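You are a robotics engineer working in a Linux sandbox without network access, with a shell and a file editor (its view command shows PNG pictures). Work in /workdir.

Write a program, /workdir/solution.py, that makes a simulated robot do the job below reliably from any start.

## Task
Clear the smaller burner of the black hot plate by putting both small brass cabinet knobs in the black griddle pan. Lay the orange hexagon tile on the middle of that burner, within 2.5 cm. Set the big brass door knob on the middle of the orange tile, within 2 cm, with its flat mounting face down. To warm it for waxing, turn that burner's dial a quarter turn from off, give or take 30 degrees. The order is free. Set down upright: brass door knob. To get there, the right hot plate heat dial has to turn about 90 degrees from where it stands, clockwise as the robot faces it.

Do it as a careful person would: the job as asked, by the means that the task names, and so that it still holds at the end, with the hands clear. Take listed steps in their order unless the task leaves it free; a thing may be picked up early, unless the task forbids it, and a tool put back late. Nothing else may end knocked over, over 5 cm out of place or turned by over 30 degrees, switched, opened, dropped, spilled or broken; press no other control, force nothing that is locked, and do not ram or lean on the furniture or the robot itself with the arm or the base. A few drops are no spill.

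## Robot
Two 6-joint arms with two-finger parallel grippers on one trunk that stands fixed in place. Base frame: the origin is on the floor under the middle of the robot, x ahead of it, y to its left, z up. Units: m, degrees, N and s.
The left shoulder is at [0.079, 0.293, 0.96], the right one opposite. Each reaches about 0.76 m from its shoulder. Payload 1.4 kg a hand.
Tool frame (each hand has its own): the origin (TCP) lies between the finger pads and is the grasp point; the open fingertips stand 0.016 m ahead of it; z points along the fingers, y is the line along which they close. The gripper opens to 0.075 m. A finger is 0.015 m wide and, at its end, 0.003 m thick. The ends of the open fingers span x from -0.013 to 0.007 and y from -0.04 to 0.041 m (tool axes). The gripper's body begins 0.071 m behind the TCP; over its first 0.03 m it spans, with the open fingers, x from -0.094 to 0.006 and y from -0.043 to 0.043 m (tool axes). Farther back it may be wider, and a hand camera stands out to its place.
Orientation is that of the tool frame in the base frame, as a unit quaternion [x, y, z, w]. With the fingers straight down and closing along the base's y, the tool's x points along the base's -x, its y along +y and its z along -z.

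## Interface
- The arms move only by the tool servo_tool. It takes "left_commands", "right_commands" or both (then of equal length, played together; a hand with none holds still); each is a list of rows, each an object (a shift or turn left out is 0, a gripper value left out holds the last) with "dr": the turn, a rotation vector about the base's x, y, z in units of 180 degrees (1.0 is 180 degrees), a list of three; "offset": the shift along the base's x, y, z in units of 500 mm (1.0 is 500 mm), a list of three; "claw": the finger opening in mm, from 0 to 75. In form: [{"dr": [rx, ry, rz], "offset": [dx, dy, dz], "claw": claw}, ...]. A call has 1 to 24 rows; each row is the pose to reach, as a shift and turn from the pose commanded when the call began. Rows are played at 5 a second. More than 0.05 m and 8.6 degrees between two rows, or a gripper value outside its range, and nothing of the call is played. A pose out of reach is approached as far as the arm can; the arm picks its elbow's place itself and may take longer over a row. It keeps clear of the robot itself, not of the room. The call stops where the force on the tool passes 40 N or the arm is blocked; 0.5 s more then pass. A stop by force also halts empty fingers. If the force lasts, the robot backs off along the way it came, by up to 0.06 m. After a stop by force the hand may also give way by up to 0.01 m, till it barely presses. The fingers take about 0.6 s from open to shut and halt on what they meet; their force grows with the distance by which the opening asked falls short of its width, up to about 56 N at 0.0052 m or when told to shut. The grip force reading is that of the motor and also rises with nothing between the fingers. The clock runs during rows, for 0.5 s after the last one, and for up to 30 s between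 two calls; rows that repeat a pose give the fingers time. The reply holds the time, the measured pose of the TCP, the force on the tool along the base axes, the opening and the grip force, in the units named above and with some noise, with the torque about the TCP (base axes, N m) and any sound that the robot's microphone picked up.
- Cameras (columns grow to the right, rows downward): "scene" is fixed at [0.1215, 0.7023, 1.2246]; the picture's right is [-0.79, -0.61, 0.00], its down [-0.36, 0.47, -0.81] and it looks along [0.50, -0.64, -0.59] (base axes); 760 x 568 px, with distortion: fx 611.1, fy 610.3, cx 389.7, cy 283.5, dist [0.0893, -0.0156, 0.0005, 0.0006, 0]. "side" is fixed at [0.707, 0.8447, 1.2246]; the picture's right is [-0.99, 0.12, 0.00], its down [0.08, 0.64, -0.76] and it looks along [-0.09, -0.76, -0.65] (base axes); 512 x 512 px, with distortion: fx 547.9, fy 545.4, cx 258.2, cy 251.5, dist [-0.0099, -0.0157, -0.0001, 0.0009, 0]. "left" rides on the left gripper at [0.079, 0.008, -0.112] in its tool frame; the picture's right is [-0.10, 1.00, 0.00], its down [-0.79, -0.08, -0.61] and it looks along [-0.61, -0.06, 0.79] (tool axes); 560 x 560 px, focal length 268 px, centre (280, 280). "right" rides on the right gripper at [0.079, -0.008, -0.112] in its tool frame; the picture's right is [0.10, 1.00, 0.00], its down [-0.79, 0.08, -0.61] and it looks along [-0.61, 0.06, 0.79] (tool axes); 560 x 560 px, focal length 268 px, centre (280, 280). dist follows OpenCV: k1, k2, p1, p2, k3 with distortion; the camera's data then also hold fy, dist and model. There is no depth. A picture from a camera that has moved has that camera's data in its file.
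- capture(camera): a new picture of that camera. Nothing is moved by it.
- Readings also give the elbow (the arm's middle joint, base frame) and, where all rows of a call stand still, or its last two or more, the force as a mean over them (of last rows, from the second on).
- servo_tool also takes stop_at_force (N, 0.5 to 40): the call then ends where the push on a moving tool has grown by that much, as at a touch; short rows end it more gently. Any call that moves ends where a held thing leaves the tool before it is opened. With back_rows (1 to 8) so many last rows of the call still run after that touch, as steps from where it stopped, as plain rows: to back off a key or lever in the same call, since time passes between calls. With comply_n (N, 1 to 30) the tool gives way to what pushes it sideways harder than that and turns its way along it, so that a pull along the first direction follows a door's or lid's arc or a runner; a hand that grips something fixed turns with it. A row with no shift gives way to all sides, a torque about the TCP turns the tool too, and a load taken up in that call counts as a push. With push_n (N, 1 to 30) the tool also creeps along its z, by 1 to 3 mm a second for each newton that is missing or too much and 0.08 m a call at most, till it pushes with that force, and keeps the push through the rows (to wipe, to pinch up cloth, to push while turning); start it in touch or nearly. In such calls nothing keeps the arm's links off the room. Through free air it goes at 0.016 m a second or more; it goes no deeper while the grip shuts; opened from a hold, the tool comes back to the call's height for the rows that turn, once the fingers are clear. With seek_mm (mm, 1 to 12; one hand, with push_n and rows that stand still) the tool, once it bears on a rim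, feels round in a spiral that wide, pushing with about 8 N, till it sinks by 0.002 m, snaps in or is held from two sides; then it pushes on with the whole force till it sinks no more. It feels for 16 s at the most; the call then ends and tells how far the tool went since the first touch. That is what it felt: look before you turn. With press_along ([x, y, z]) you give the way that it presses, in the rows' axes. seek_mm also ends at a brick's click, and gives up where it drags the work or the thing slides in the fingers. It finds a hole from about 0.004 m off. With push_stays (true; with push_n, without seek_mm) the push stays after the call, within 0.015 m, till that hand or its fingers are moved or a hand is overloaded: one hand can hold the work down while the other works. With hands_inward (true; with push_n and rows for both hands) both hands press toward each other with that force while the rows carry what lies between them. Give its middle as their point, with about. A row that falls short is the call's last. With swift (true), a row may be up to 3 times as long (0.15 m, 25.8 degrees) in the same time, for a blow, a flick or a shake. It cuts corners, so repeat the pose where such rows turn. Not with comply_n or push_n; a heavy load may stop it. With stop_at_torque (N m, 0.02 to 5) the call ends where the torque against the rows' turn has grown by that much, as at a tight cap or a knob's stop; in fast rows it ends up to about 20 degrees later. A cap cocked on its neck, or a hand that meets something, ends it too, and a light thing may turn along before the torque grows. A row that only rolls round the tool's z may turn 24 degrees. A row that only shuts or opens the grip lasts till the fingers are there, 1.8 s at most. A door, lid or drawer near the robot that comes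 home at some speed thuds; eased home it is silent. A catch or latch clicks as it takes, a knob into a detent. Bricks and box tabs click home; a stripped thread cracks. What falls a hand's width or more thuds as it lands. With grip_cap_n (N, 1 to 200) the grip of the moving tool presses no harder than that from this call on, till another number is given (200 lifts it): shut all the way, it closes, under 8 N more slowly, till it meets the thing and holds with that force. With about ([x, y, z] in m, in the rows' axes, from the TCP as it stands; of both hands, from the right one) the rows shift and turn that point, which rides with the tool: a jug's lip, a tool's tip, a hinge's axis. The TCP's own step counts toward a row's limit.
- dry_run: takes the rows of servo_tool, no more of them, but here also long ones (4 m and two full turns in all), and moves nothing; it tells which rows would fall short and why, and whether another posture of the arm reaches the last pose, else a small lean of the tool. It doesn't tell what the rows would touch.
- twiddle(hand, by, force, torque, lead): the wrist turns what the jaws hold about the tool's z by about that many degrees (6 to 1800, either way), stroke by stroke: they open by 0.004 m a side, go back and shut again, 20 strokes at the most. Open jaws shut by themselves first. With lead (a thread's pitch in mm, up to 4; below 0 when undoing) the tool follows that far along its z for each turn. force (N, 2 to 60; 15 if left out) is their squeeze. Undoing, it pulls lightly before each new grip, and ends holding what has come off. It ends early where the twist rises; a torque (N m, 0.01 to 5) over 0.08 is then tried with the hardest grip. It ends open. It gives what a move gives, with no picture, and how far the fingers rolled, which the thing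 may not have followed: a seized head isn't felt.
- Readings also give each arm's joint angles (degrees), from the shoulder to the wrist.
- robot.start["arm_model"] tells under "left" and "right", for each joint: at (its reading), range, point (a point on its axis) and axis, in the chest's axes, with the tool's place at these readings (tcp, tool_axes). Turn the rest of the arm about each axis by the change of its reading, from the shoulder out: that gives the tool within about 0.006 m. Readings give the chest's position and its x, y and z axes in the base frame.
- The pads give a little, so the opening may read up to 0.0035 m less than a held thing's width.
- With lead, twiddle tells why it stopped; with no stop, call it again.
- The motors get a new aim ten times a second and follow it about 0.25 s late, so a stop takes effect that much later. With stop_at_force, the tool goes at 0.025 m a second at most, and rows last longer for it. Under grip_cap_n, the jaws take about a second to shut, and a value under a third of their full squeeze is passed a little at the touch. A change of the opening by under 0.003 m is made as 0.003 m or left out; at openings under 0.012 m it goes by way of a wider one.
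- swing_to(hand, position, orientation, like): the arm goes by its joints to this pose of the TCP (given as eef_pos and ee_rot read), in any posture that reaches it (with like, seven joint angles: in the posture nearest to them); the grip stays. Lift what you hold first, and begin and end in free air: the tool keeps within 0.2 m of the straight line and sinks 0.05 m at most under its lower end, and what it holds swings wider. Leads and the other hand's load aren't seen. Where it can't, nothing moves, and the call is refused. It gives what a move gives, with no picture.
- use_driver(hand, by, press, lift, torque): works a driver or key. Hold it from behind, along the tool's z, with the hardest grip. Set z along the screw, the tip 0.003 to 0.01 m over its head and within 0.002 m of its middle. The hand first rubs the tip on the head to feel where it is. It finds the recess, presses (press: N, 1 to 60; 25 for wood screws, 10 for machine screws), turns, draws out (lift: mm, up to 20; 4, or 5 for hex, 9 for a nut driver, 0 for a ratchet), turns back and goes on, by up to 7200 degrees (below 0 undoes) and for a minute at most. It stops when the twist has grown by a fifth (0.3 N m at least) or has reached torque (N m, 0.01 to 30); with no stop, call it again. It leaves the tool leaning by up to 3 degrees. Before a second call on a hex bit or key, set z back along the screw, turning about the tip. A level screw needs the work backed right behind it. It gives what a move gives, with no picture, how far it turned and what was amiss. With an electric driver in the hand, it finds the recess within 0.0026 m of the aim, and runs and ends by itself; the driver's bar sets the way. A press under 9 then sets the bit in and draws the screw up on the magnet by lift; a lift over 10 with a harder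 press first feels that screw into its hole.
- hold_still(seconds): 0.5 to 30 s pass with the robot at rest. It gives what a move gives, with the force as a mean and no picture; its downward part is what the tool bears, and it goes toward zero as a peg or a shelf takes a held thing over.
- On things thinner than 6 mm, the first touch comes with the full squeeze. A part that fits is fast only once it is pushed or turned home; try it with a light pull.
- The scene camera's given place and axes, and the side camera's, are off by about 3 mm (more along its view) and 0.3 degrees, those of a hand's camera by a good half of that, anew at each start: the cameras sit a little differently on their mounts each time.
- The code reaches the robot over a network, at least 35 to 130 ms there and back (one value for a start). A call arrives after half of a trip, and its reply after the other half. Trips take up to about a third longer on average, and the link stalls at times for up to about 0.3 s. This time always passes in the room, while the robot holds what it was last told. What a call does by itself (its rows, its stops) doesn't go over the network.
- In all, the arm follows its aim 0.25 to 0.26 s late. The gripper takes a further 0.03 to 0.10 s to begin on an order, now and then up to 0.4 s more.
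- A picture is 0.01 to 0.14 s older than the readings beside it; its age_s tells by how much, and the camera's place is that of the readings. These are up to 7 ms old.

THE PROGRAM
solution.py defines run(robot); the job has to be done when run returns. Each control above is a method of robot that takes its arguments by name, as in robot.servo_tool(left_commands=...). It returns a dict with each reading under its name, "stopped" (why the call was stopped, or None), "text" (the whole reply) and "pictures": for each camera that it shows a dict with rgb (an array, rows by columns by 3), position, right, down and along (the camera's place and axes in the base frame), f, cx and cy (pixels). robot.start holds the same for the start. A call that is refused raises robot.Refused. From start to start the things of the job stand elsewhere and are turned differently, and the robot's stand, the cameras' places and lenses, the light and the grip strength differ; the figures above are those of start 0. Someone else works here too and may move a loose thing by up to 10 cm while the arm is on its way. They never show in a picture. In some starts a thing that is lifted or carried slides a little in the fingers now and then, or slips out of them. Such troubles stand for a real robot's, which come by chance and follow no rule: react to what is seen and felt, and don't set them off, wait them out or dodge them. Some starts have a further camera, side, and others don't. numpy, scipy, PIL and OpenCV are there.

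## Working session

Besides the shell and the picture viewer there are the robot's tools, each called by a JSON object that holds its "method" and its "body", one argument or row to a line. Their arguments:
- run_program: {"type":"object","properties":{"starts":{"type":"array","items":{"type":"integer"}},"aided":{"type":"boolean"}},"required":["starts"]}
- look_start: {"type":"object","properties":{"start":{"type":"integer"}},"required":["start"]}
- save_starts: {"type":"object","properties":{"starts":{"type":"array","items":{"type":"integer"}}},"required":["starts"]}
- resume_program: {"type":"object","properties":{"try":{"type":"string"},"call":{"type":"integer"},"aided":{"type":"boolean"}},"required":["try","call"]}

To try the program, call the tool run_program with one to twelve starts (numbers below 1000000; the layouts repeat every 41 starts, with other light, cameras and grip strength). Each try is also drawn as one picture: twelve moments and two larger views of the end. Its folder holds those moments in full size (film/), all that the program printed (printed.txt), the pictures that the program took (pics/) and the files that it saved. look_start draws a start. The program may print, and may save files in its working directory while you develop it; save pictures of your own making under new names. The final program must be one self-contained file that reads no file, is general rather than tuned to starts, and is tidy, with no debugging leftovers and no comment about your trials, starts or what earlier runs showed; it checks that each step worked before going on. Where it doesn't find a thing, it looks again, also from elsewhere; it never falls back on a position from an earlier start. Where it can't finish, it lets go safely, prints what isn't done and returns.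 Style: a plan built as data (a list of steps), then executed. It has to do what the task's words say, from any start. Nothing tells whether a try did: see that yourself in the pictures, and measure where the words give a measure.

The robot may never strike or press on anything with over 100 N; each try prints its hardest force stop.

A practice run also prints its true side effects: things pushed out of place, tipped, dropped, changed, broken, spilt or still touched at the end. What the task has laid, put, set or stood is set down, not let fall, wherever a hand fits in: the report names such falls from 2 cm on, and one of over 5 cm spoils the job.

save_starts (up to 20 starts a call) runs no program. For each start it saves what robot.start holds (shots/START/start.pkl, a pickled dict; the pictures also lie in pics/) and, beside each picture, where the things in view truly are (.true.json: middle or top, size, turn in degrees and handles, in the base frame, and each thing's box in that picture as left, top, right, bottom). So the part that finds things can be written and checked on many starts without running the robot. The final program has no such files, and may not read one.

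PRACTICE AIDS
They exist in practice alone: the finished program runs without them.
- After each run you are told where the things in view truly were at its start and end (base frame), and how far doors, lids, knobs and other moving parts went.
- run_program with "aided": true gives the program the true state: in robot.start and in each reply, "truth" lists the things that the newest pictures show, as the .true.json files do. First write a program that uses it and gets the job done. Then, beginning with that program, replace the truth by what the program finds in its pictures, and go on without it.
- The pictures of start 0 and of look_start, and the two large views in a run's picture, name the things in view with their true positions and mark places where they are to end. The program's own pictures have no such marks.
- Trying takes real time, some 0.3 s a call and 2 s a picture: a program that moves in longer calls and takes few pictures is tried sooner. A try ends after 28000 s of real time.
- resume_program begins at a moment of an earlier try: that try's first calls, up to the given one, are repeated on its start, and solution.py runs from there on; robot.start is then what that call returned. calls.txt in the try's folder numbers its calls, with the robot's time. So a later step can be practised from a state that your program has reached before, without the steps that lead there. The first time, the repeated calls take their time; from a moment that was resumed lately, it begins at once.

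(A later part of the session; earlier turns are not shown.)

{"method": "run_program", "body": {
  "starts": [323,324,325,326,327,328,329,330,331,332,333,348]
}}

```text
start 323: the program ran to its end; ended at 328 s after 153 calls; force stops 0; side effects: none; picture: runs/073_start323/film.png
truly, at the start (base frame, m): cabinet knob middle [0.509, -0.396, 0.527], turned 135.0 degrees; griddle pan middle [0.709, -0.331, 0.537], turned -75.0 degrees; cabinet knob middle [0.566, -0.424, 0.527], turned 135.0 degrees; hexagon floor tile middle [0.269, -0.509, 0.493], turned 135.0 degrees; right plate top [0.534, -0.442, 0.515], turned -135.0 degrees; brass door knob middle [0.374, -0.575, 0.472], turned -8.0 degrees; right hot plate heat dial middle [0.434, -0.342, 0.479], turned to 210.0 degrees (shut 210.0, open 0.0); finish nail box middle [0.269, -0.509, 0.465], turned 135.0 degrees; soda cup middle [0.11, -0.711, 0.815], turned 135.0 degrees; hot plate middle [0.619, -0.35, 0.477], turned -135.0 degrees
truly, at the end (base frame, m): cabinet knob middle [0.625, -0.258, 0.532], turned 152.0 degrees; griddle pan middle [0.709, -0.331, 0.537], turned -75.0 degrees; cabinet knob middle [0.657, -0.314, 0.532], turned 148.0 degrees; hexagon floor tile middle [0.536, -0.443, 0.518], turned -168.0 degrees; right plate top [0.534, -0.442, 0.515], turned -135.0 degrees; brass door knob middle [0.538, -0.443, 0.554], turned 16.0 degrees; right hot plate heat dial middle [0.434, -0.342, 0.479], turned to 118.9 degrees (shut 210.0, open 0.0); soda cup middle [0.11, -0.711, 0.815], turned 135.0 degrees
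truly, parts that move: right hot plate heat dial turns from 210 (shut) to 0 (open) degrees: 210 at the start, 118.9 to 210 on the way, 118.9 at the end; left hot plate heat dial turns from 210 (shut) to 0 (open) degrees: 210 at the start, 210 to 210 on the way, 210 at the end; microwave door turns from 0 (shut) to 100 (open) degrees: 0 at the start, 0 to 0 on the way, 0 at the end
Next: the work place found
Next: one cabinet knob in the pan
Next: both cabinet knobs in the pan
Next: the tile drawn over an edge
Next: the tile on the burner
Next: the door knob upright on the tile's middle
Next: the dial a quarter turn from off
Next: the dial a quarter turn from off
The job is done.

start 324: the program ran to its end; ended at 313 s after 139 calls; force stops 0; side effects: none; picture: runs/073_start324/film.png
truly, at the start (base frame, m): cabinet knob middle [0.54, -0.02, 0.527], turned 180.0 degrees; griddle pan middle [0.636, 0.167, 0.537], turned -30.0 degrees; cabinet knob middle [0.6, 0.0, 0.527], turned 180.0 degrees; hexagon floor tile middle [0.45, -0.27, 0.493], turned 180.0 degrees; right plate top [0.59, -0.035, 0.515], turned -90.0 degrees; brass door knob middle [0.559, -0.256, 0.472], turned 85.0 degrees; right hot plate heat dial middle [0.449, -0.035, 0.479], turned to 210.0 degrees (shut 210.0, open 0.0); soda cup middle [0.48, -0.525, 0.815], turned 180.0 degrees; left hot plate heat dial middle [0.449, 0.215, 0.479], turned to 210.0 degrees (shut 210.0, open 0.0); finish nail box middle [0.45, -0.27, 0.465], turned 180.0 degrees; hot plate middle [0.585, 0.09, 0.477], turned -90.0 degrees
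truly, at the end (base frame, m): cabinet knob middle [0.568, 0.239, 0.532], turned -154.0 degrees; griddle pan middle [0.636, 0.167, 0.537], turned -30.0 degrees; cabinet knob middle [0.568, 0.168, 0.532], turned -166.0 degrees; hexagon floor tile middle [0.593, -0.033, 0.518], turned -122.0 degrees; right plate top [0.59, -0.035, 0.515], turned -90.0 degrees; brass door knob middle [0.595, -0.03, 0.554], turned 106.0 degrees; right hot plate heat dial middle [0.449, -0.035, 0.479], turned to 121.3 degrees (shut 210.0, open 0.0); soda cup middle [0.48, -0.525, 0.815], turned 180.0 degrees
truly, parts that move: right hot plate heat dial turns from 210 (shut) to 0 (open) degrees: 210 at the start, 121.3 to 210 on the way, 121.3 at the end; left hot plate heat dial turns from 210 (shut) to 0 (open) degrees: 210 at the start, 210 to 210 on the way, 210 at the end; microwave door turns from 0 (shut) to 100 (open) degrees: 0 at the start, 0 to 0 on the way, 0 at the end
Next: the work place found
Next: one cabinet knob in the pan
Next: both cabinet knobs in the pan
Next: the tile drawn over an edge
Next: the tile on the burner
Next: the door knob upright on the tile's middle
Next: the dial a quarter turn from off
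The job is done.

start 325: the program ran to its end; ended at 362 s after 158 calls; force stops 0; side effects: none; picture: runs/073_start325/film.png
truly, at the start (base frame, m): cabinet knob middle [0.54, 0.08, 0.527], turned 180.0 degrees; griddle pan middle [0.636, 0.267, 0.537], turned -30.0 degrees; cabinet knob middle [0.6, 0.1, 0.527], turned 180.0 degrees; hexagon floor tile middle [0.45, -0.17, 0.493], turned 180.0 degrees; right plate top [0.59, 0.065, 0.515], turned -90.0 degrees; brass door knob middle [0.575, -0.128, 0.472], turned 161.0 degrees; right hot plate heat dial middle [0.449, 0.065, 0.479], turned to 210.0 degrees (shut 210.0, open 0.0); soda cup middle [0.48, -0.425, 0.815], turned 180.0 degrees; finish nail box middle [0.45, -0.17, 0.465], turned 180.0 degrees; left hot plate heat dial middle [0.449, 0.315, 0.479], turned to 210.0 degrees (shut 210.0, open 0.0); takeout box middle [0.65, -0.46, 0.77], turned -90.0 degrees; hot plate middle [0.585, 0.19, 0.477], turned -90.0 degrees; microwave door middle [0.398, -0.564, 0.591], turned to 0.0 degrees (shut 0.0, open 100.0)
truly, at the end (base frame, m): cabinet knob middle [0.572, 0.339, 0.532], turned -150.0 degrees; griddle pan middle [0.636, 0.267, 0.537], turned -30.0 degrees; cabinet knob middle [0.568, 0.27, 0.532], turned -162.0 degrees; hexagon floor tile middle [0.595, 0.067, 0.518], turned -120.0 degrees; right plate top [0.59, 0.065, 0.515], turned -90.0 degrees; brass door knob middle [0.597, 0.068, 0.554], turned 147.0 degrees; right hot plate heat dial middle [0.448, 0.065, 0.479], turned to 119.1 degrees (shut 210.0, open 0.0); soda cup middle [0.48, -0.425, 0.815], turned 180.0 degrees
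truly, parts that move: right hot plate heat dial turns from 210 (shut) to 0 (open) degrees: 210 at the start, 119.1 to 210 on the way, 119.1 at the end; left hot plate heat dial turns from 210 (shut) to 0 (open) degrees: 210 at the start, 210 to 210 on the way, 210 at the end; microwave door turns from 0 (shut) to 100 (open) degrees: 0 at the start, 0 to 0 on the way, 0 at the end
Next: the work place found
Next: one cabinet knob in the pan
Next: both cabinet knobs in the pan
Next: the tile drawn over an edge
Next: the tile on the burner
Next: the door knob upright on the tile's middle
Next: the dial a quarter turn from off
Next: the dial a quarter turn from off
The job is done.

start 326: the program ran to its end; ended at 405 s after 171 calls; force stops 0; side effects: none; picture: runs/073_start326/film.png
truly, at the start (base frame, m): cabinet knob middle [0.54, 0.18, 0.527], turned 180.0 degrees; griddle pan middle [0.636, 0.367, 0.537], turned -30.0 degrees; cabinet knob middle [0.6, 0.2, 0.527], turned 180.0 degrees; hexagon floor tile middle [0.45, -0.07, 0.493], turned 180.0 degrees; right plate top [0.59, 0.165, 0.515], turned -90.0 degrees; brass door knob middle [0.556, -0.081, 0.472], turned 67.0 degrees; right hot plate heat dial middle [0.449, 0.165, 0.479], turned to 210.0 degrees (shut 210.0, open 0.0); soda cup middle [0.48, -0.325, 0.815], turned 180.0 degrees; left hot plate heat dial middle [0.449, 0.415, 0.479], turned to 210.0 degrees (shut 210.0, open 0.0); finish nail box middle [0.45, -0.07, 0.465], turned 180.0 degrees; hot plate middle [0.585, 0.29, 0.477], turned -90.0 degrees; takeout box middle [0.65, -0.36, 0.77], turned -90.0 degrees
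truly, at the end (base frame, m): cabinet knob middle [0.572, 0.439, 0.532], turned -151.0 degrees; griddle pan middle [0.636, 0.367, 0.537], turned -30.0 degrees; cabinet knob middle [0.573, 0.371, 0.532], turned -161.0 degrees; hexagon floor tile middle [0.595, 0.165, 0.518], turned -153.0 degrees; right plate top [0.59, 0.165, 0.515], turned -90.0 degrees; brass door knob middle [0.594, 0.165, 0.554], turned 106.0 degrees; right hot plate heat dial middle [0.449, 0.165, 0.479], turned to 119.3 degrees (shut 210.0, open 0.0); soda cup middle [0.48, -0.325, 0.815], turned 180.0 degrees; takeout box middle [0.52, -0.54, 0.76], turned -90.0 degrees; microwave door middle [0.398, -0.464, 0.591], turned to 0.0 degrees (shut 0.0, open 100.0); takeout box middle [0.65, -0.36, 0.77], turned -90.0 degrees
truly, parts that move: right hot plate heat dial turns from 210 (shut) to 0 (open) degrees: 210 at the start, 119.3 to 210 on the way, 119.3 at the end; left hot plate heat dial turns from 210 (shut) to 0 (open) degrees: 210 at the start, 210 to 210 on the way, 210 at the end; microwave door turns from 0 (shut) to 100 (open) degrees: 0 at the start, 0 to 0 on the way, 0 at the end
Next: the work place found
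Next: one cabinet knob in the pan
Next: both cabinet knobs in the pan
Next: the tile drawn over an edge
Next: the tile on the burner
Next: the door knob upright on the tile's middle
Next: the door knob upright on the tile's middle
Next: the dial a quarter turn from off
The job is done.

start 327: the program ran to its end; ended at 309 s after 132 calls; force stops 0; side effects: none; picture: runs/073_start327/film.png
truly, at the start (base frame, m): cabinet knob middle [0.54, -0.02, 0.527], turned 180.0 degrees; griddle pan middle [0.636, 0.167, 0.537], turned -30.0 degrees; cabinet knob middle [0.6, 0.0, 0.527], turned 180.0 degrees; hexagon floor tile middle [0.45, -0.27, 0.493], turned 180.0 degrees; right plate top [0.59, -0.035, 0.515], turned -90.0 degrees; brass door knob middle [0.556, -0.315, 0.472], turned -155.0 degrees; right hot plate heat dial middle [0.449, -0.035, 0.479], turned to 210.0 degrees (shut 210.0, open 0.0); soda cup middle [0.48, -0.525, 0.815], turned 180.0 degrees; finish nail box middle [0.45, -0.27, 0.465], turned 180.0 degrees; left hot plate heat dial middle [0.449, 0.215, 0.479], turned to 210.0 degrees (shut 210.0, open 0.0); hot plate middle [0.585, 0.09, 0.477], turned -90.0 degrees; takeout box middle [0.65, -0.56, 0.77], turned -90.0 degrees
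truly, at the end (base frame, m): cabinet knob middle [0.571, 0.239, 0.532], turned -154.0 degrees; griddle pan middle [0.636, 0.167, 0.537], turned -30.0 degrees; cabinet knob middle [0.571, 0.168, 0.532], turned -170.0 degrees; hexagon floor tile middle [0.593, -0.035, 0.518], turned -122.0 degrees; right plate top [0.59, -0.035, 0.515], turned -90.0 degrees; brass door knob middle [0.593, -0.034, 0.554], turned -129.0 degrees; right hot plate heat dial middle [0.448, -0.035, 0.479], turned to 121.9 degrees (shut 210.0, open 0.0); soda cup middle [0.48, -0.525, 0.815], turned 180.0 degrees
truly, parts that move: right hot plate heat dial turns from 210 (shut) to 0 (open) degrees: 210 at the start, 121.9 to 210 on the way, 121.9 at the end; left hot plate heat dial turns from 210 (shut) to 0 (open) degrees: 210 at the start, 210 to 210 on the way, 210 at the end; microwave door turns from 0 (shut) to 100 (open) degrees: 0 at the start, 0 to 0 on the way, 0 at the end
Next: the work place found
Next: one cabinet knob in the pan
Next: both cabinet knobs in the pan
Next: the tile drawn over an edge
Next: the tile on the burner
Next: the door knob upright on the tile's middle
Next: the dial a quarter turn from off
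The job is done.

start 328: the program ran to its end; ended at 465 s after 216 calls; force stops 0; side effects: none; picture: runs/073_start328/film.png
truly, at the start (base frame, m): cabinet knob middle [0.59, 0.03, 0.527], turned 180.0 degrees; griddle pan middle [0.686, 0.217, 0.537], turned -30.0 degrees; cabinet knob middle [0.65, 0.05, 0.527], turned 180.0 degrees; hexagon floor tile middle [0.5, -0.22, 0.493], turned 180.0 degrees; right plate top [0.64, 0.015, 0.515], turned -90.0 degrees; brass door knob middle [0.619, -0.248, 0.472], turned 51.0 degrees; right hot plate heat dial middle [0.499, 0.015, 0.479], turned to 210.0 degrees (shut 210.0, open 0.0); soda cup middle [0.53, -0.475, 0.815], turned 180.0 degrees; left hot plate heat dial middle [0.499, 0.265, 0.479], turned to 210.0 degrees (shut 210.0, open 0.0); finish nail box middle [0.5, -0.22, 0.465], turned 180.0 degrees; hot plate middle [0.635, 0.14, 0.477], turned -90.0 degrees
truly, at the end (base frame, m): cabinet knob middle [0.64, 0.279, 0.532], turned -121.0 degrees; griddle pan middle [0.686, 0.217, 0.537], turned -30.0 degrees; cabinet knob middle [0.615, 0.219, 0.532], turned -166.0 degrees; hexagon floor tile middle [0.644, 0.017, 0.518], turned -125.0 degrees; right plate top [0.64, 0.015, 0.515], turned -90.0 degrees; brass door knob middle [0.646, 0.018, 0.554], turned 58.0 degrees; right hot plate heat dial middle [0.498, 0.015, 0.479], turned to 120.8 degrees (shut 210.0, open 0.0); soda cup middle [0.53, -0.475, 0.815], turned 180.0 degrees
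truly, parts that move: right hot plate heat dial turns from 210 (shut) to 0 (open) degrees: 210 at the start, 120.8 to 210 on the way, 120.8 at the end; left hot plate heat dial turns from 210 (shut) to 0 (open) degrees: 210 at the start, 210 to 210 on the way, 210 at the end; microwave door turns from 0 (shut) to 100 (open) degrees: 0 at the start, 0 to 0 on the way, 0 at the end
Next: the work place found
Next: one cabinet knob in the pan
Trouble: the second cabinet knob is no longer where it was
Next: one cabinet knob in the pan
Next: one cabinet knob in the pan
Next: both cabinet knobs in the pan
Next: the tile drawn over an edge
Next: the tile drawn over an edge
Next: the tile on the burner
Next: the door knob upright on the tile's middle
Next: the dial a quarter turn from off
Next: the dial a quarter turn from off
The job is done.

start 329: the program ran to its end; ended at 414 s after 187 calls; force stops 0; side effects: none; picture: runs/073_start329/film.png
truly, at the start (base frame, m): cabinet knob middle [0.467, 0.226, 0.527], turned -135.0 degrees; griddle pan middle [0.402, 0.426, 0.537], turned 15.0 degrees; cabinet knob middle [0.495, 0.283, 0.527], turned -135.0 degrees; hexagon floor tile middle [0.58, -0.014, 0.493], turned -135.0 degrees; right plate top [0.513, 0.251, 0.515], turned -45.0 degrees; brass door knob middle [0.655, 0.095, 0.472], turned -87.0 degrees; right hot plate heat dial middle [0.413, 0.151, 0.479], turned to 210.0 degrees (shut 210.0, open 0.0); finish nail box middle [0.58, -0.014, 0.465], turned -135.0 degrees; soda cup middle [0.781, -0.173, 0.815], turned -135.0 degrees; hot plate middle [0.421, 0.336, 0.477], turned -45.0 degrees; left hot plate heat dial middle [0.236, 0.328, 0.479], turned to 210.0 degrees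 (shut 210.0, open 0.0)
truly, at the end (base frame, m): cabinet knob middle [0.356, 0.428, 0.532], turned -100.0 degrees; griddle pan middle [0.402, 0.426, 0.537], turned 15.0 degrees; cabinet knob middle [0.393, 0.374, 0.532], turned -120.0 degrees; hexagon floor tile middle [0.516, 0.253, 0.518], turned -81.0 degrees; right plate top [0.513, 0.251, 0.515], turned -45.0 degrees; brass door knob middle [0.521, 0.251, 0.554], turned -73.0 degrees; right hot plate heat dial middle [0.413, 0.151, 0.479], turned to 121.3 degrees (shut 210.0, open 0.0)
truly, parts that move: right hot plate heat dial turns from 210 (shut) to 0 (open) degrees: 210 at the start, 121.3 to 210 on the way, 121.3 at the end; left hot plate heat dial turns from 210 (shut) to 0 (open) degrees: 210 at the start, 210 to 210 on the way, 210 at the end; microwave door turns from 0 (shut) to 100 (open) degrees: 0 at the start, 0 to 0 on the way, 0 at the end
Next: the work place found
Next: one cabinet knob in the pan
Next: both cabinet knobs in the pan
Next: the tile drawn over an edge
Next: the tile drawn over an edge
Next: the tile on the burner
Next: the door knob upright on the tile's middle
Next: the door knob upright on the tile's middle
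Next: the door knob upright on the tile's middle
Next: the dial a quarter turn from off
The job is done.

start 330: the program ran to its end; ended at 408 s after 173 calls; force stops 0; side effects: none; picture: runs/073_start330/film.png
truly, at the start (base frame, m): cabinet knob middle [0.54, -0.02, 0.527], turned 180.0 degrees; griddle pan middle [0.636, 0.167, 0.537], turned -30.0 degrees; cabinet knob middle [0.6, 0.0, 0.527], turned 180.0 degrees; hexagon floor tile middle [0.45, -0.27, 0.493], turned 180.0 degrees; right plate top [0.59, -0.035, 0.515], turned -90.0 degrees; brass door knob middle [0.579, -0.294, 0.472], turned 31.0 degrees; right hot plate heat dial middle [0.449, -0.035, 0.479], turned to 210.0 degrees (shut 210.0, open 0.0); soda cup middle [0.48, -0.525, 0.815], turned 180.0 degrees; finish nail box middle [0.45, -0.27, 0.465], turned 180.0 degrees; left hot plate heat dial middle [0.449, 0.215, 0.479], turned to 210.0 degrees (shut 210.0, open 0.0); hot plate middle [0.585, 0.09, 0.477], turned -90.0 degrees; takeout box middle [0.65, -0.56, 0.77], turned -90.0 degrees
truly, at the end (base frame, m): cabinet knob middle [0.571, 0.168, 0.532], turned -166.0 degrees; griddle pan middle [0.636, 0.167, 0.537], turned -30.0 degrees; cabinet knob middle [0.569, 0.24, 0.532], turned -159.0 degrees; hexagon floor tile middle [0.593, -0.034, 0.518], turned -122.0 degrees; right plate top [0.59, -0.035, 0.515], turned -90.0 degrees; brass door knob middle [0.591, -0.033, 0.554], turned 58.0 degrees; right hot plate heat dial middle [0.449, -0.035, 0.479], turned to 120.3 degrees (shut 210.0, open 0.0); soda cup middle [0.48, -0.525, 0.815], turned 180.0 degrees
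truly, parts that move: right hot plate heat dial turns from 210 (shut) to 0 (open) degrees: 210 at the start, 120.3 to 210 on the way, 120.3 at the end; left hot plate heat dial turns from 210 (shut) to 0 (open) degrees: 210 at the start, 210 to 210 on the way, 210 at the end; microwave door turns from 0 (shut) to 100 (open) degrees: 0 at the start, 0 to 0 on the way, 0 at the end
Next: the work place found
Next: one cabinet knob in the pan
Trouble: the first cabinet knob is no longer where it was
Next: one cabinet knob in the pan
Trouble: the first cabinet knob is no longer where it was
Next: one cabinet knob in the pan
Next: both cabinet knobs in the pan
Next: the tile drawn over an edge
Next: the tile on the burner
Next: the door knob upright on the tile's middle
Next: the dial a quarter turn from off
Next: the dial a quarter turn from off
The job is done.

start 331: the program ran to its end; ended at 478 s after 211 calls; force stops 0; side effects: none; picture: runs/073_start331/film.png
truly, at the start (base frame, m): cabinet knob middle [0.59, 0.13, 0.527], turned 180.0 degrees; griddle pan middle [0.686, 0.317, 0.537], turned -30.0 degrees; cabinet knob middle [0.65, 0.15, 0.527], turned 180.0 degrees; hexagon floor tile middle [0.5, -0.12, 0.493], turned 180.0 degrees; right plate top [0.64, 0.115, 0.515], turned -90.0 degrees; brass door knob middle [0.599, -0.178, 0.472], turned -8.0 degrees; right hot plate heat dial middle [0.499, 0.115, 0.479], turned to 210.0 degrees (shut 210.0, open 0.0); soda cup middle [0.53, -0.375, 0.815], turned 180.0 degrees; left hot plate heat dial middle [0.499, 0.365, 0.479], turned to 210.0 degrees (shut 210.0, open 0.0); hot plate middle [0.635, 0.24, 0.477], turned -90.0 degrees; finish nail box middle [0.5, -0.12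, 0.465], turned 180.0 degrees
truly, at the end (base frame, m): cabinet knob middle [0.617, 0.388, 0.532], turned -152.0 degrees; griddle pan middle [0.686, 0.317, 0.537], turned -30.0 degrees; cabinet knob middle [0.625, 0.319, 0.532], turned -157.0 degrees; hexagon floor tile middle [0.65, 0.114, 0.518], turned -154.0 degrees; right plate top [0.64, 0.115, 0.515], turned -90.0 degrees; brass door knob middle [0.651, 0.114, 0.554], turned 59.0 degrees; right hot plate heat dial middle [0.498, 0.115, 0.479], turned to 118.8 degrees (shut 210.0, open 0.0); soda cup middle [0.53, -0.375, 0.815], turned 180.0 degrees; microwave door middle [0.448, -0.514, 0.591], turned to 0.0 degrees (shut 0.0, open 100.0); takeout box middle [0.57, -0.59, 0.76], turned -90.0 degrees
truly, parts that move: right hot plate heat dial turns from 210 (shut) to 0 (open) degrees: 210 at the start, 118.8 to 210 on the way, 118.8 at the end; left hot plate heat dial turns from 210 (shut) to 0 (open) degrees: 210 at the start, 210 to 210 on the way, 210 at the end; microwave door turns from 0 (shut) to 100 (open) degrees: 0 at the start, 0 to 0 on the way, 0 at the end
Next: the work place found
Next: one cabinet knob in the pan
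Next: both cabinet knobs in the pan
Next: the tile drawn over an edge
Next: the tile on the burner
Next: the door knob upright on the tile's middle
Trouble: the right arm was stopped: stopped in row 5 (right hand): the held thing left the tool; the commanded pose is now the measured one
Next: the door knob upright on the tile's middle
Next: the door knob upright on the tile's middle
Trouble: the left arm was stopped: stopped in row 4 (left hand): the held thing left the tool; the commanded pose is now the measured one
Next: the door knob upright on the tile's middle
Next: the dial a quarter turn from off
The job is done.

start 332: the program ran to its end; ended at 303 s after 134 calls; force stops 0; side effects: none; picture: runs/073_start332/film.png
truly, at the start (base frame, m): cabinet knob middle [0.54, -0.02, 0.527], turned 180.0 degrees; griddle pan middle [0.636, 0.167, 0.537], turned -30.0 degrees; cabinet knob middle [0.6, 0.0, 0.527], turned 180.0 degrees; hexagon floor tile middle [0.45, -0.27, 0.493], turned 180.0 degrees; right plate top [0.59, -0.035, 0.515], turned -90.0 degrees; brass door knob middle [0.549, -0.214, 0.472], turned -165.0 degrees; right hot plate heat dial middle [0.449, -0.035, 0.479], turned to 210.0 degrees (shut 210.0, open 0.0); soda cup middle [0.48, -0.525, 0.815], turned 180.0 degrees; finish nail box middle [0.45, -0.27, 0.465], turned 180.0 degrees; takeout box middle [0.65, -0.56, 0.77], turned -90.0 degrees; left hot plate heat dial middle [0.449, 0.215, 0.479], turned to 210.0 degrees (shut 210.0, open 0.0); hot plate middle [0.585, 0.09, 0.477], turned -90.0 degrees
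truly, at the end (base frame, m): cabinet knob middle [0.568, 0.239, 0.532], turned -155.0 degrees; griddle pan middle [0.635, 0.167, 0.537], turned -30.0 degrees; cabinet knob middle [0.569, 0.168, 0.532], turned -170.0 degrees; hexagon floor tile middle [0.594, -0.033, 0.518], turned -122.0 degrees; right plate top [0.589, -0.035, 0.515], turned -90.0 degrees; brass door knob middle [0.598, -0.032, 0.554], turned -148.0 degrees; right hot plate heat dial middle [0.448, -0.035, 0.479], turned to 119.4 degrees (shut 210.0, open 0.0); soda cup middle [0.48, -0.525, 0.815], turned 180.0 degrees
truly, parts that move: right hot plate heat dial turns from 210 (shut) to 0 (open) degrees: 210 at the start, 119.4 to 210 on the way, 119.4 at the end; left hot plate heat dial turns from 210 (shut) to 0 (open) degrees: 210 at the start, 210 to 210 on the way, 210 at the end; microwave door turns from 0 (shut) to 100 (open) degrees: 0 at the start, 0 to 0 on the way, 0 at the end
Next: the work place found
Next: one cabinet knob in the pan
Next: both cabinet knobs in the pan
Next: the tile drawn over an edge
Next: the tile on the burner
Next: the door knob upright on the tile's middle
Next: the dial a quarter turn from off
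The job is done.

start 333: the program ran to its end; ended at 319 s after 145 calls; force stops 0; side effects: none; picture: runs/073_start333/film.png
truly, at the start (base frame, m): cabinet knob middle [0.59, 0.03, 0.527], turned 180.0 degrees; griddle pan middle [0.686, 0.217, 0.537], turned -30.0 degrees; cabinet knob middle [0.65, 0.05, 0.527], turned 180.0 degrees; hexagon floor tile middle [0.5, -0.22, 0.493], turned 180.0 degrees; right plate top [0.64, 0.015, 0.515], turned -90.0 degrees; brass door knob middle [0.608, -0.169, 0.472], turned -41.0 degrees; right hot plate heat dial middle [0.499, 0.015, 0.479], turned to 210.0 degrees (shut 210.0, open 0.0); soda cup middle [0.53, -0.475, 0.815], turned 180.0 degrees; left hot plate heat dial middle [0.499, 0.265, 0.479], turned to 210.0 degrees (shut 210.0, open 0.0); finish nail box middle [0.5, -0.22, 0.465], turned 180.0 degrees; hot plate middle [0.635, 0.14, 0.477], turned -90.0 degrees
truly, at the end (base frame, m): cabinet knob middle [0.62, 0.289, 0.532], turned -155.0 degrees; griddle pan middle [0.685, 0.217, 0.537], turned -30.0 degrees; cabinet knob middle [0.621, 0.218, 0.532], turned -166.0 degrees; hexagon floor tile middle [0.646, 0.015, 0.518], turned -126.0 degrees; right plate top [0.639, 0.015, 0.515], turned -90.0 degrees; brass door knob middle [0.651, 0.018, 0.554], turned -56.0 degrees; right hot plate heat dial middle [0.498, 0.015, 0.479], turned to 125.4 degrees (shut 210.0, open 0.0); soda cup middle [0.53, -0.475, 0.815], turned 180.0 degrees
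truly, parts that move: right hot plate heat dial turns from 210 (shut) to 0 (open) degrees: 210 at the start, 125.4 to 210 on the way, 125.4 at the end; left hot plate heat dial turns from 210 (shut) to 0 (open) degrees: 210 at the start, 210 to 210 on the way, 210 at the end; microwave door turns from 0 (shut) to 100 (open) degrees: 0 at the start, 0 to 0 on the way, 0 at the end
Next: the work place found
Next: one cabinet knob in the pan
Next: both cabinet knobs in the pan
Next: the tile drawn over an edge
Next: the tile on the burner
Next: the door knob upright on the tile's middle
Next: the dial a quarter turn from off
The job is done.

start 348: the program ran to its end; ended at 586 s after 275 calls; force stops 0; side effects: none; picture: runs/073_start348/film.png
truly, at the start (base frame, m): cabinet knob middle [0.64, 0.08, 0.527], turned 180.0 degrees; griddle pan middle [0.736, 0.267, 0.537], turned -30.0 degrees; cabinet knob middle [0.7, 0.1, 0.527], turned 180.0 degrees; hexagon floor tile middle [0.55, -0.17, 0.493], turned 180.0 degrees; right plate top [0.69, 0.065, 0.515], turned -90.0 degrees; brass door knob middle [0.687, -0.189, 0.472], turned -136.0 degrees; right hot plate heat dial middle [0.549, 0.065, 0.479], turned to 210.0 degrees (shut 210.0, open 0.0); soda cup middle [0.58, -0.425, 0.815], turned 180.0 degrees; finish nail box middle [0.55, -0.17, 0.465], turned 180.0 degrees; left hot plate heat dial middle [0.549, 0.315, 0.479], turned to 210.0 degrees (shut 210.0, open 0.0); hot plate middle [0.685, 0.19, 0.477], turned -90.0 degrees; takeout box middle [0.75, -0.46, 0.77], turned -90.0 degrees; microwave door middle [0.498, -0.564, 0.591], turned to 0.0 degrees (shut 0.0, open 100.0)
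truly, at the end (base frame, m): cabinet knob middle [0.669, 0.343, 0.532], turned -160.0 degrees; griddle pan middle [0.724, 0.27, 0.537], turned -35.0 degrees; cabinet knob middle [0.664, 0.275, 0.532], turned -166.0 degrees; hexagon floor tile middle [0.653, 0.07, 0.518], turned -114.0 degrees; right plate top [0.662, 0.073, 0.515], turned -95.0 degrees; brass door knob middle [0.654, 0.067, 0.554], turned -107.0 degrees; right hot plate heat dial middle [0.521, 0.084, 0.479], turned to 116.0 degrees (shut 210.0, open 0.0); soda cup middle [0.58, -0.425, 0.815], turned 180.0 degrees
truly, parts that move: right hot plate heat dial turns from 210 (shut) to 0 (open) degrees: 210 at the start, 116 to 210 on the way, 116 at the end; left hot plate heat dial turns from 210 (shut) to 0 (open) degrees: 210 at the start, 210 to 210 on the way, 210 at the end; microwave door turns from 0 (shut) to 100 (open) degrees: 0 at the start, 0 to 0 on the way, 0 at the end
Next: the work place found
Next: one cabinet knob in the pan
Next: both cabinet knobs in the pan
Next: the work place found
Next: both cabinet knobs in the pan
Next: the tile drawn over an edge
Next: the tile on the burner
Next: the tile on the burner's middle
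Next: the door knob upright on the tile's middle
Next: the door knob upright on the tile's middle
Next: the door knob upright on the tile's middle
Next: the door knob upright on the tile's middle
Next: the dial a quarter turn from off
The job is done.
```

```bash
cd /workdir; diff solution.py dev/keep_072.py && echo same; python3 -c "import ast;ast.parse(open('solution.py').read());print('ok')"; wc -l solution.py; grep -n -i -E "truth|open\(|pickle|imwrite|\.save|debug" solution.py | head; ls runs | tail -14
```

```text
same
ok
1963 solution.py
072_start322
072_start352
073_start323
073_start324
073_start325
073_start326
073_start327
073_start328
073_start329
073_start330
073_start331
073_start332
073_start333
073_start348
```

View /workdir/runs/073_start348/film.png

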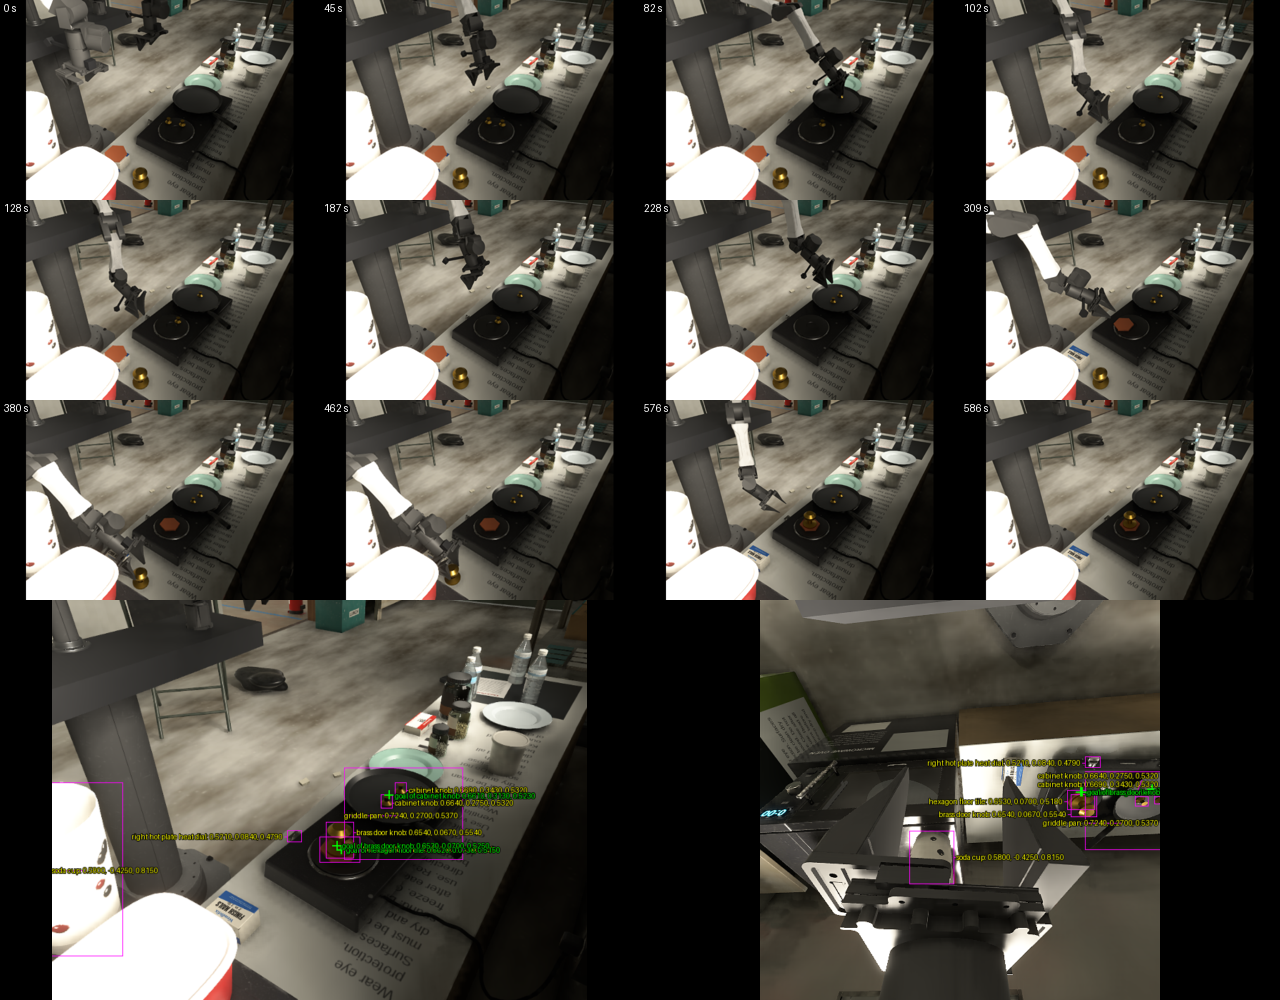

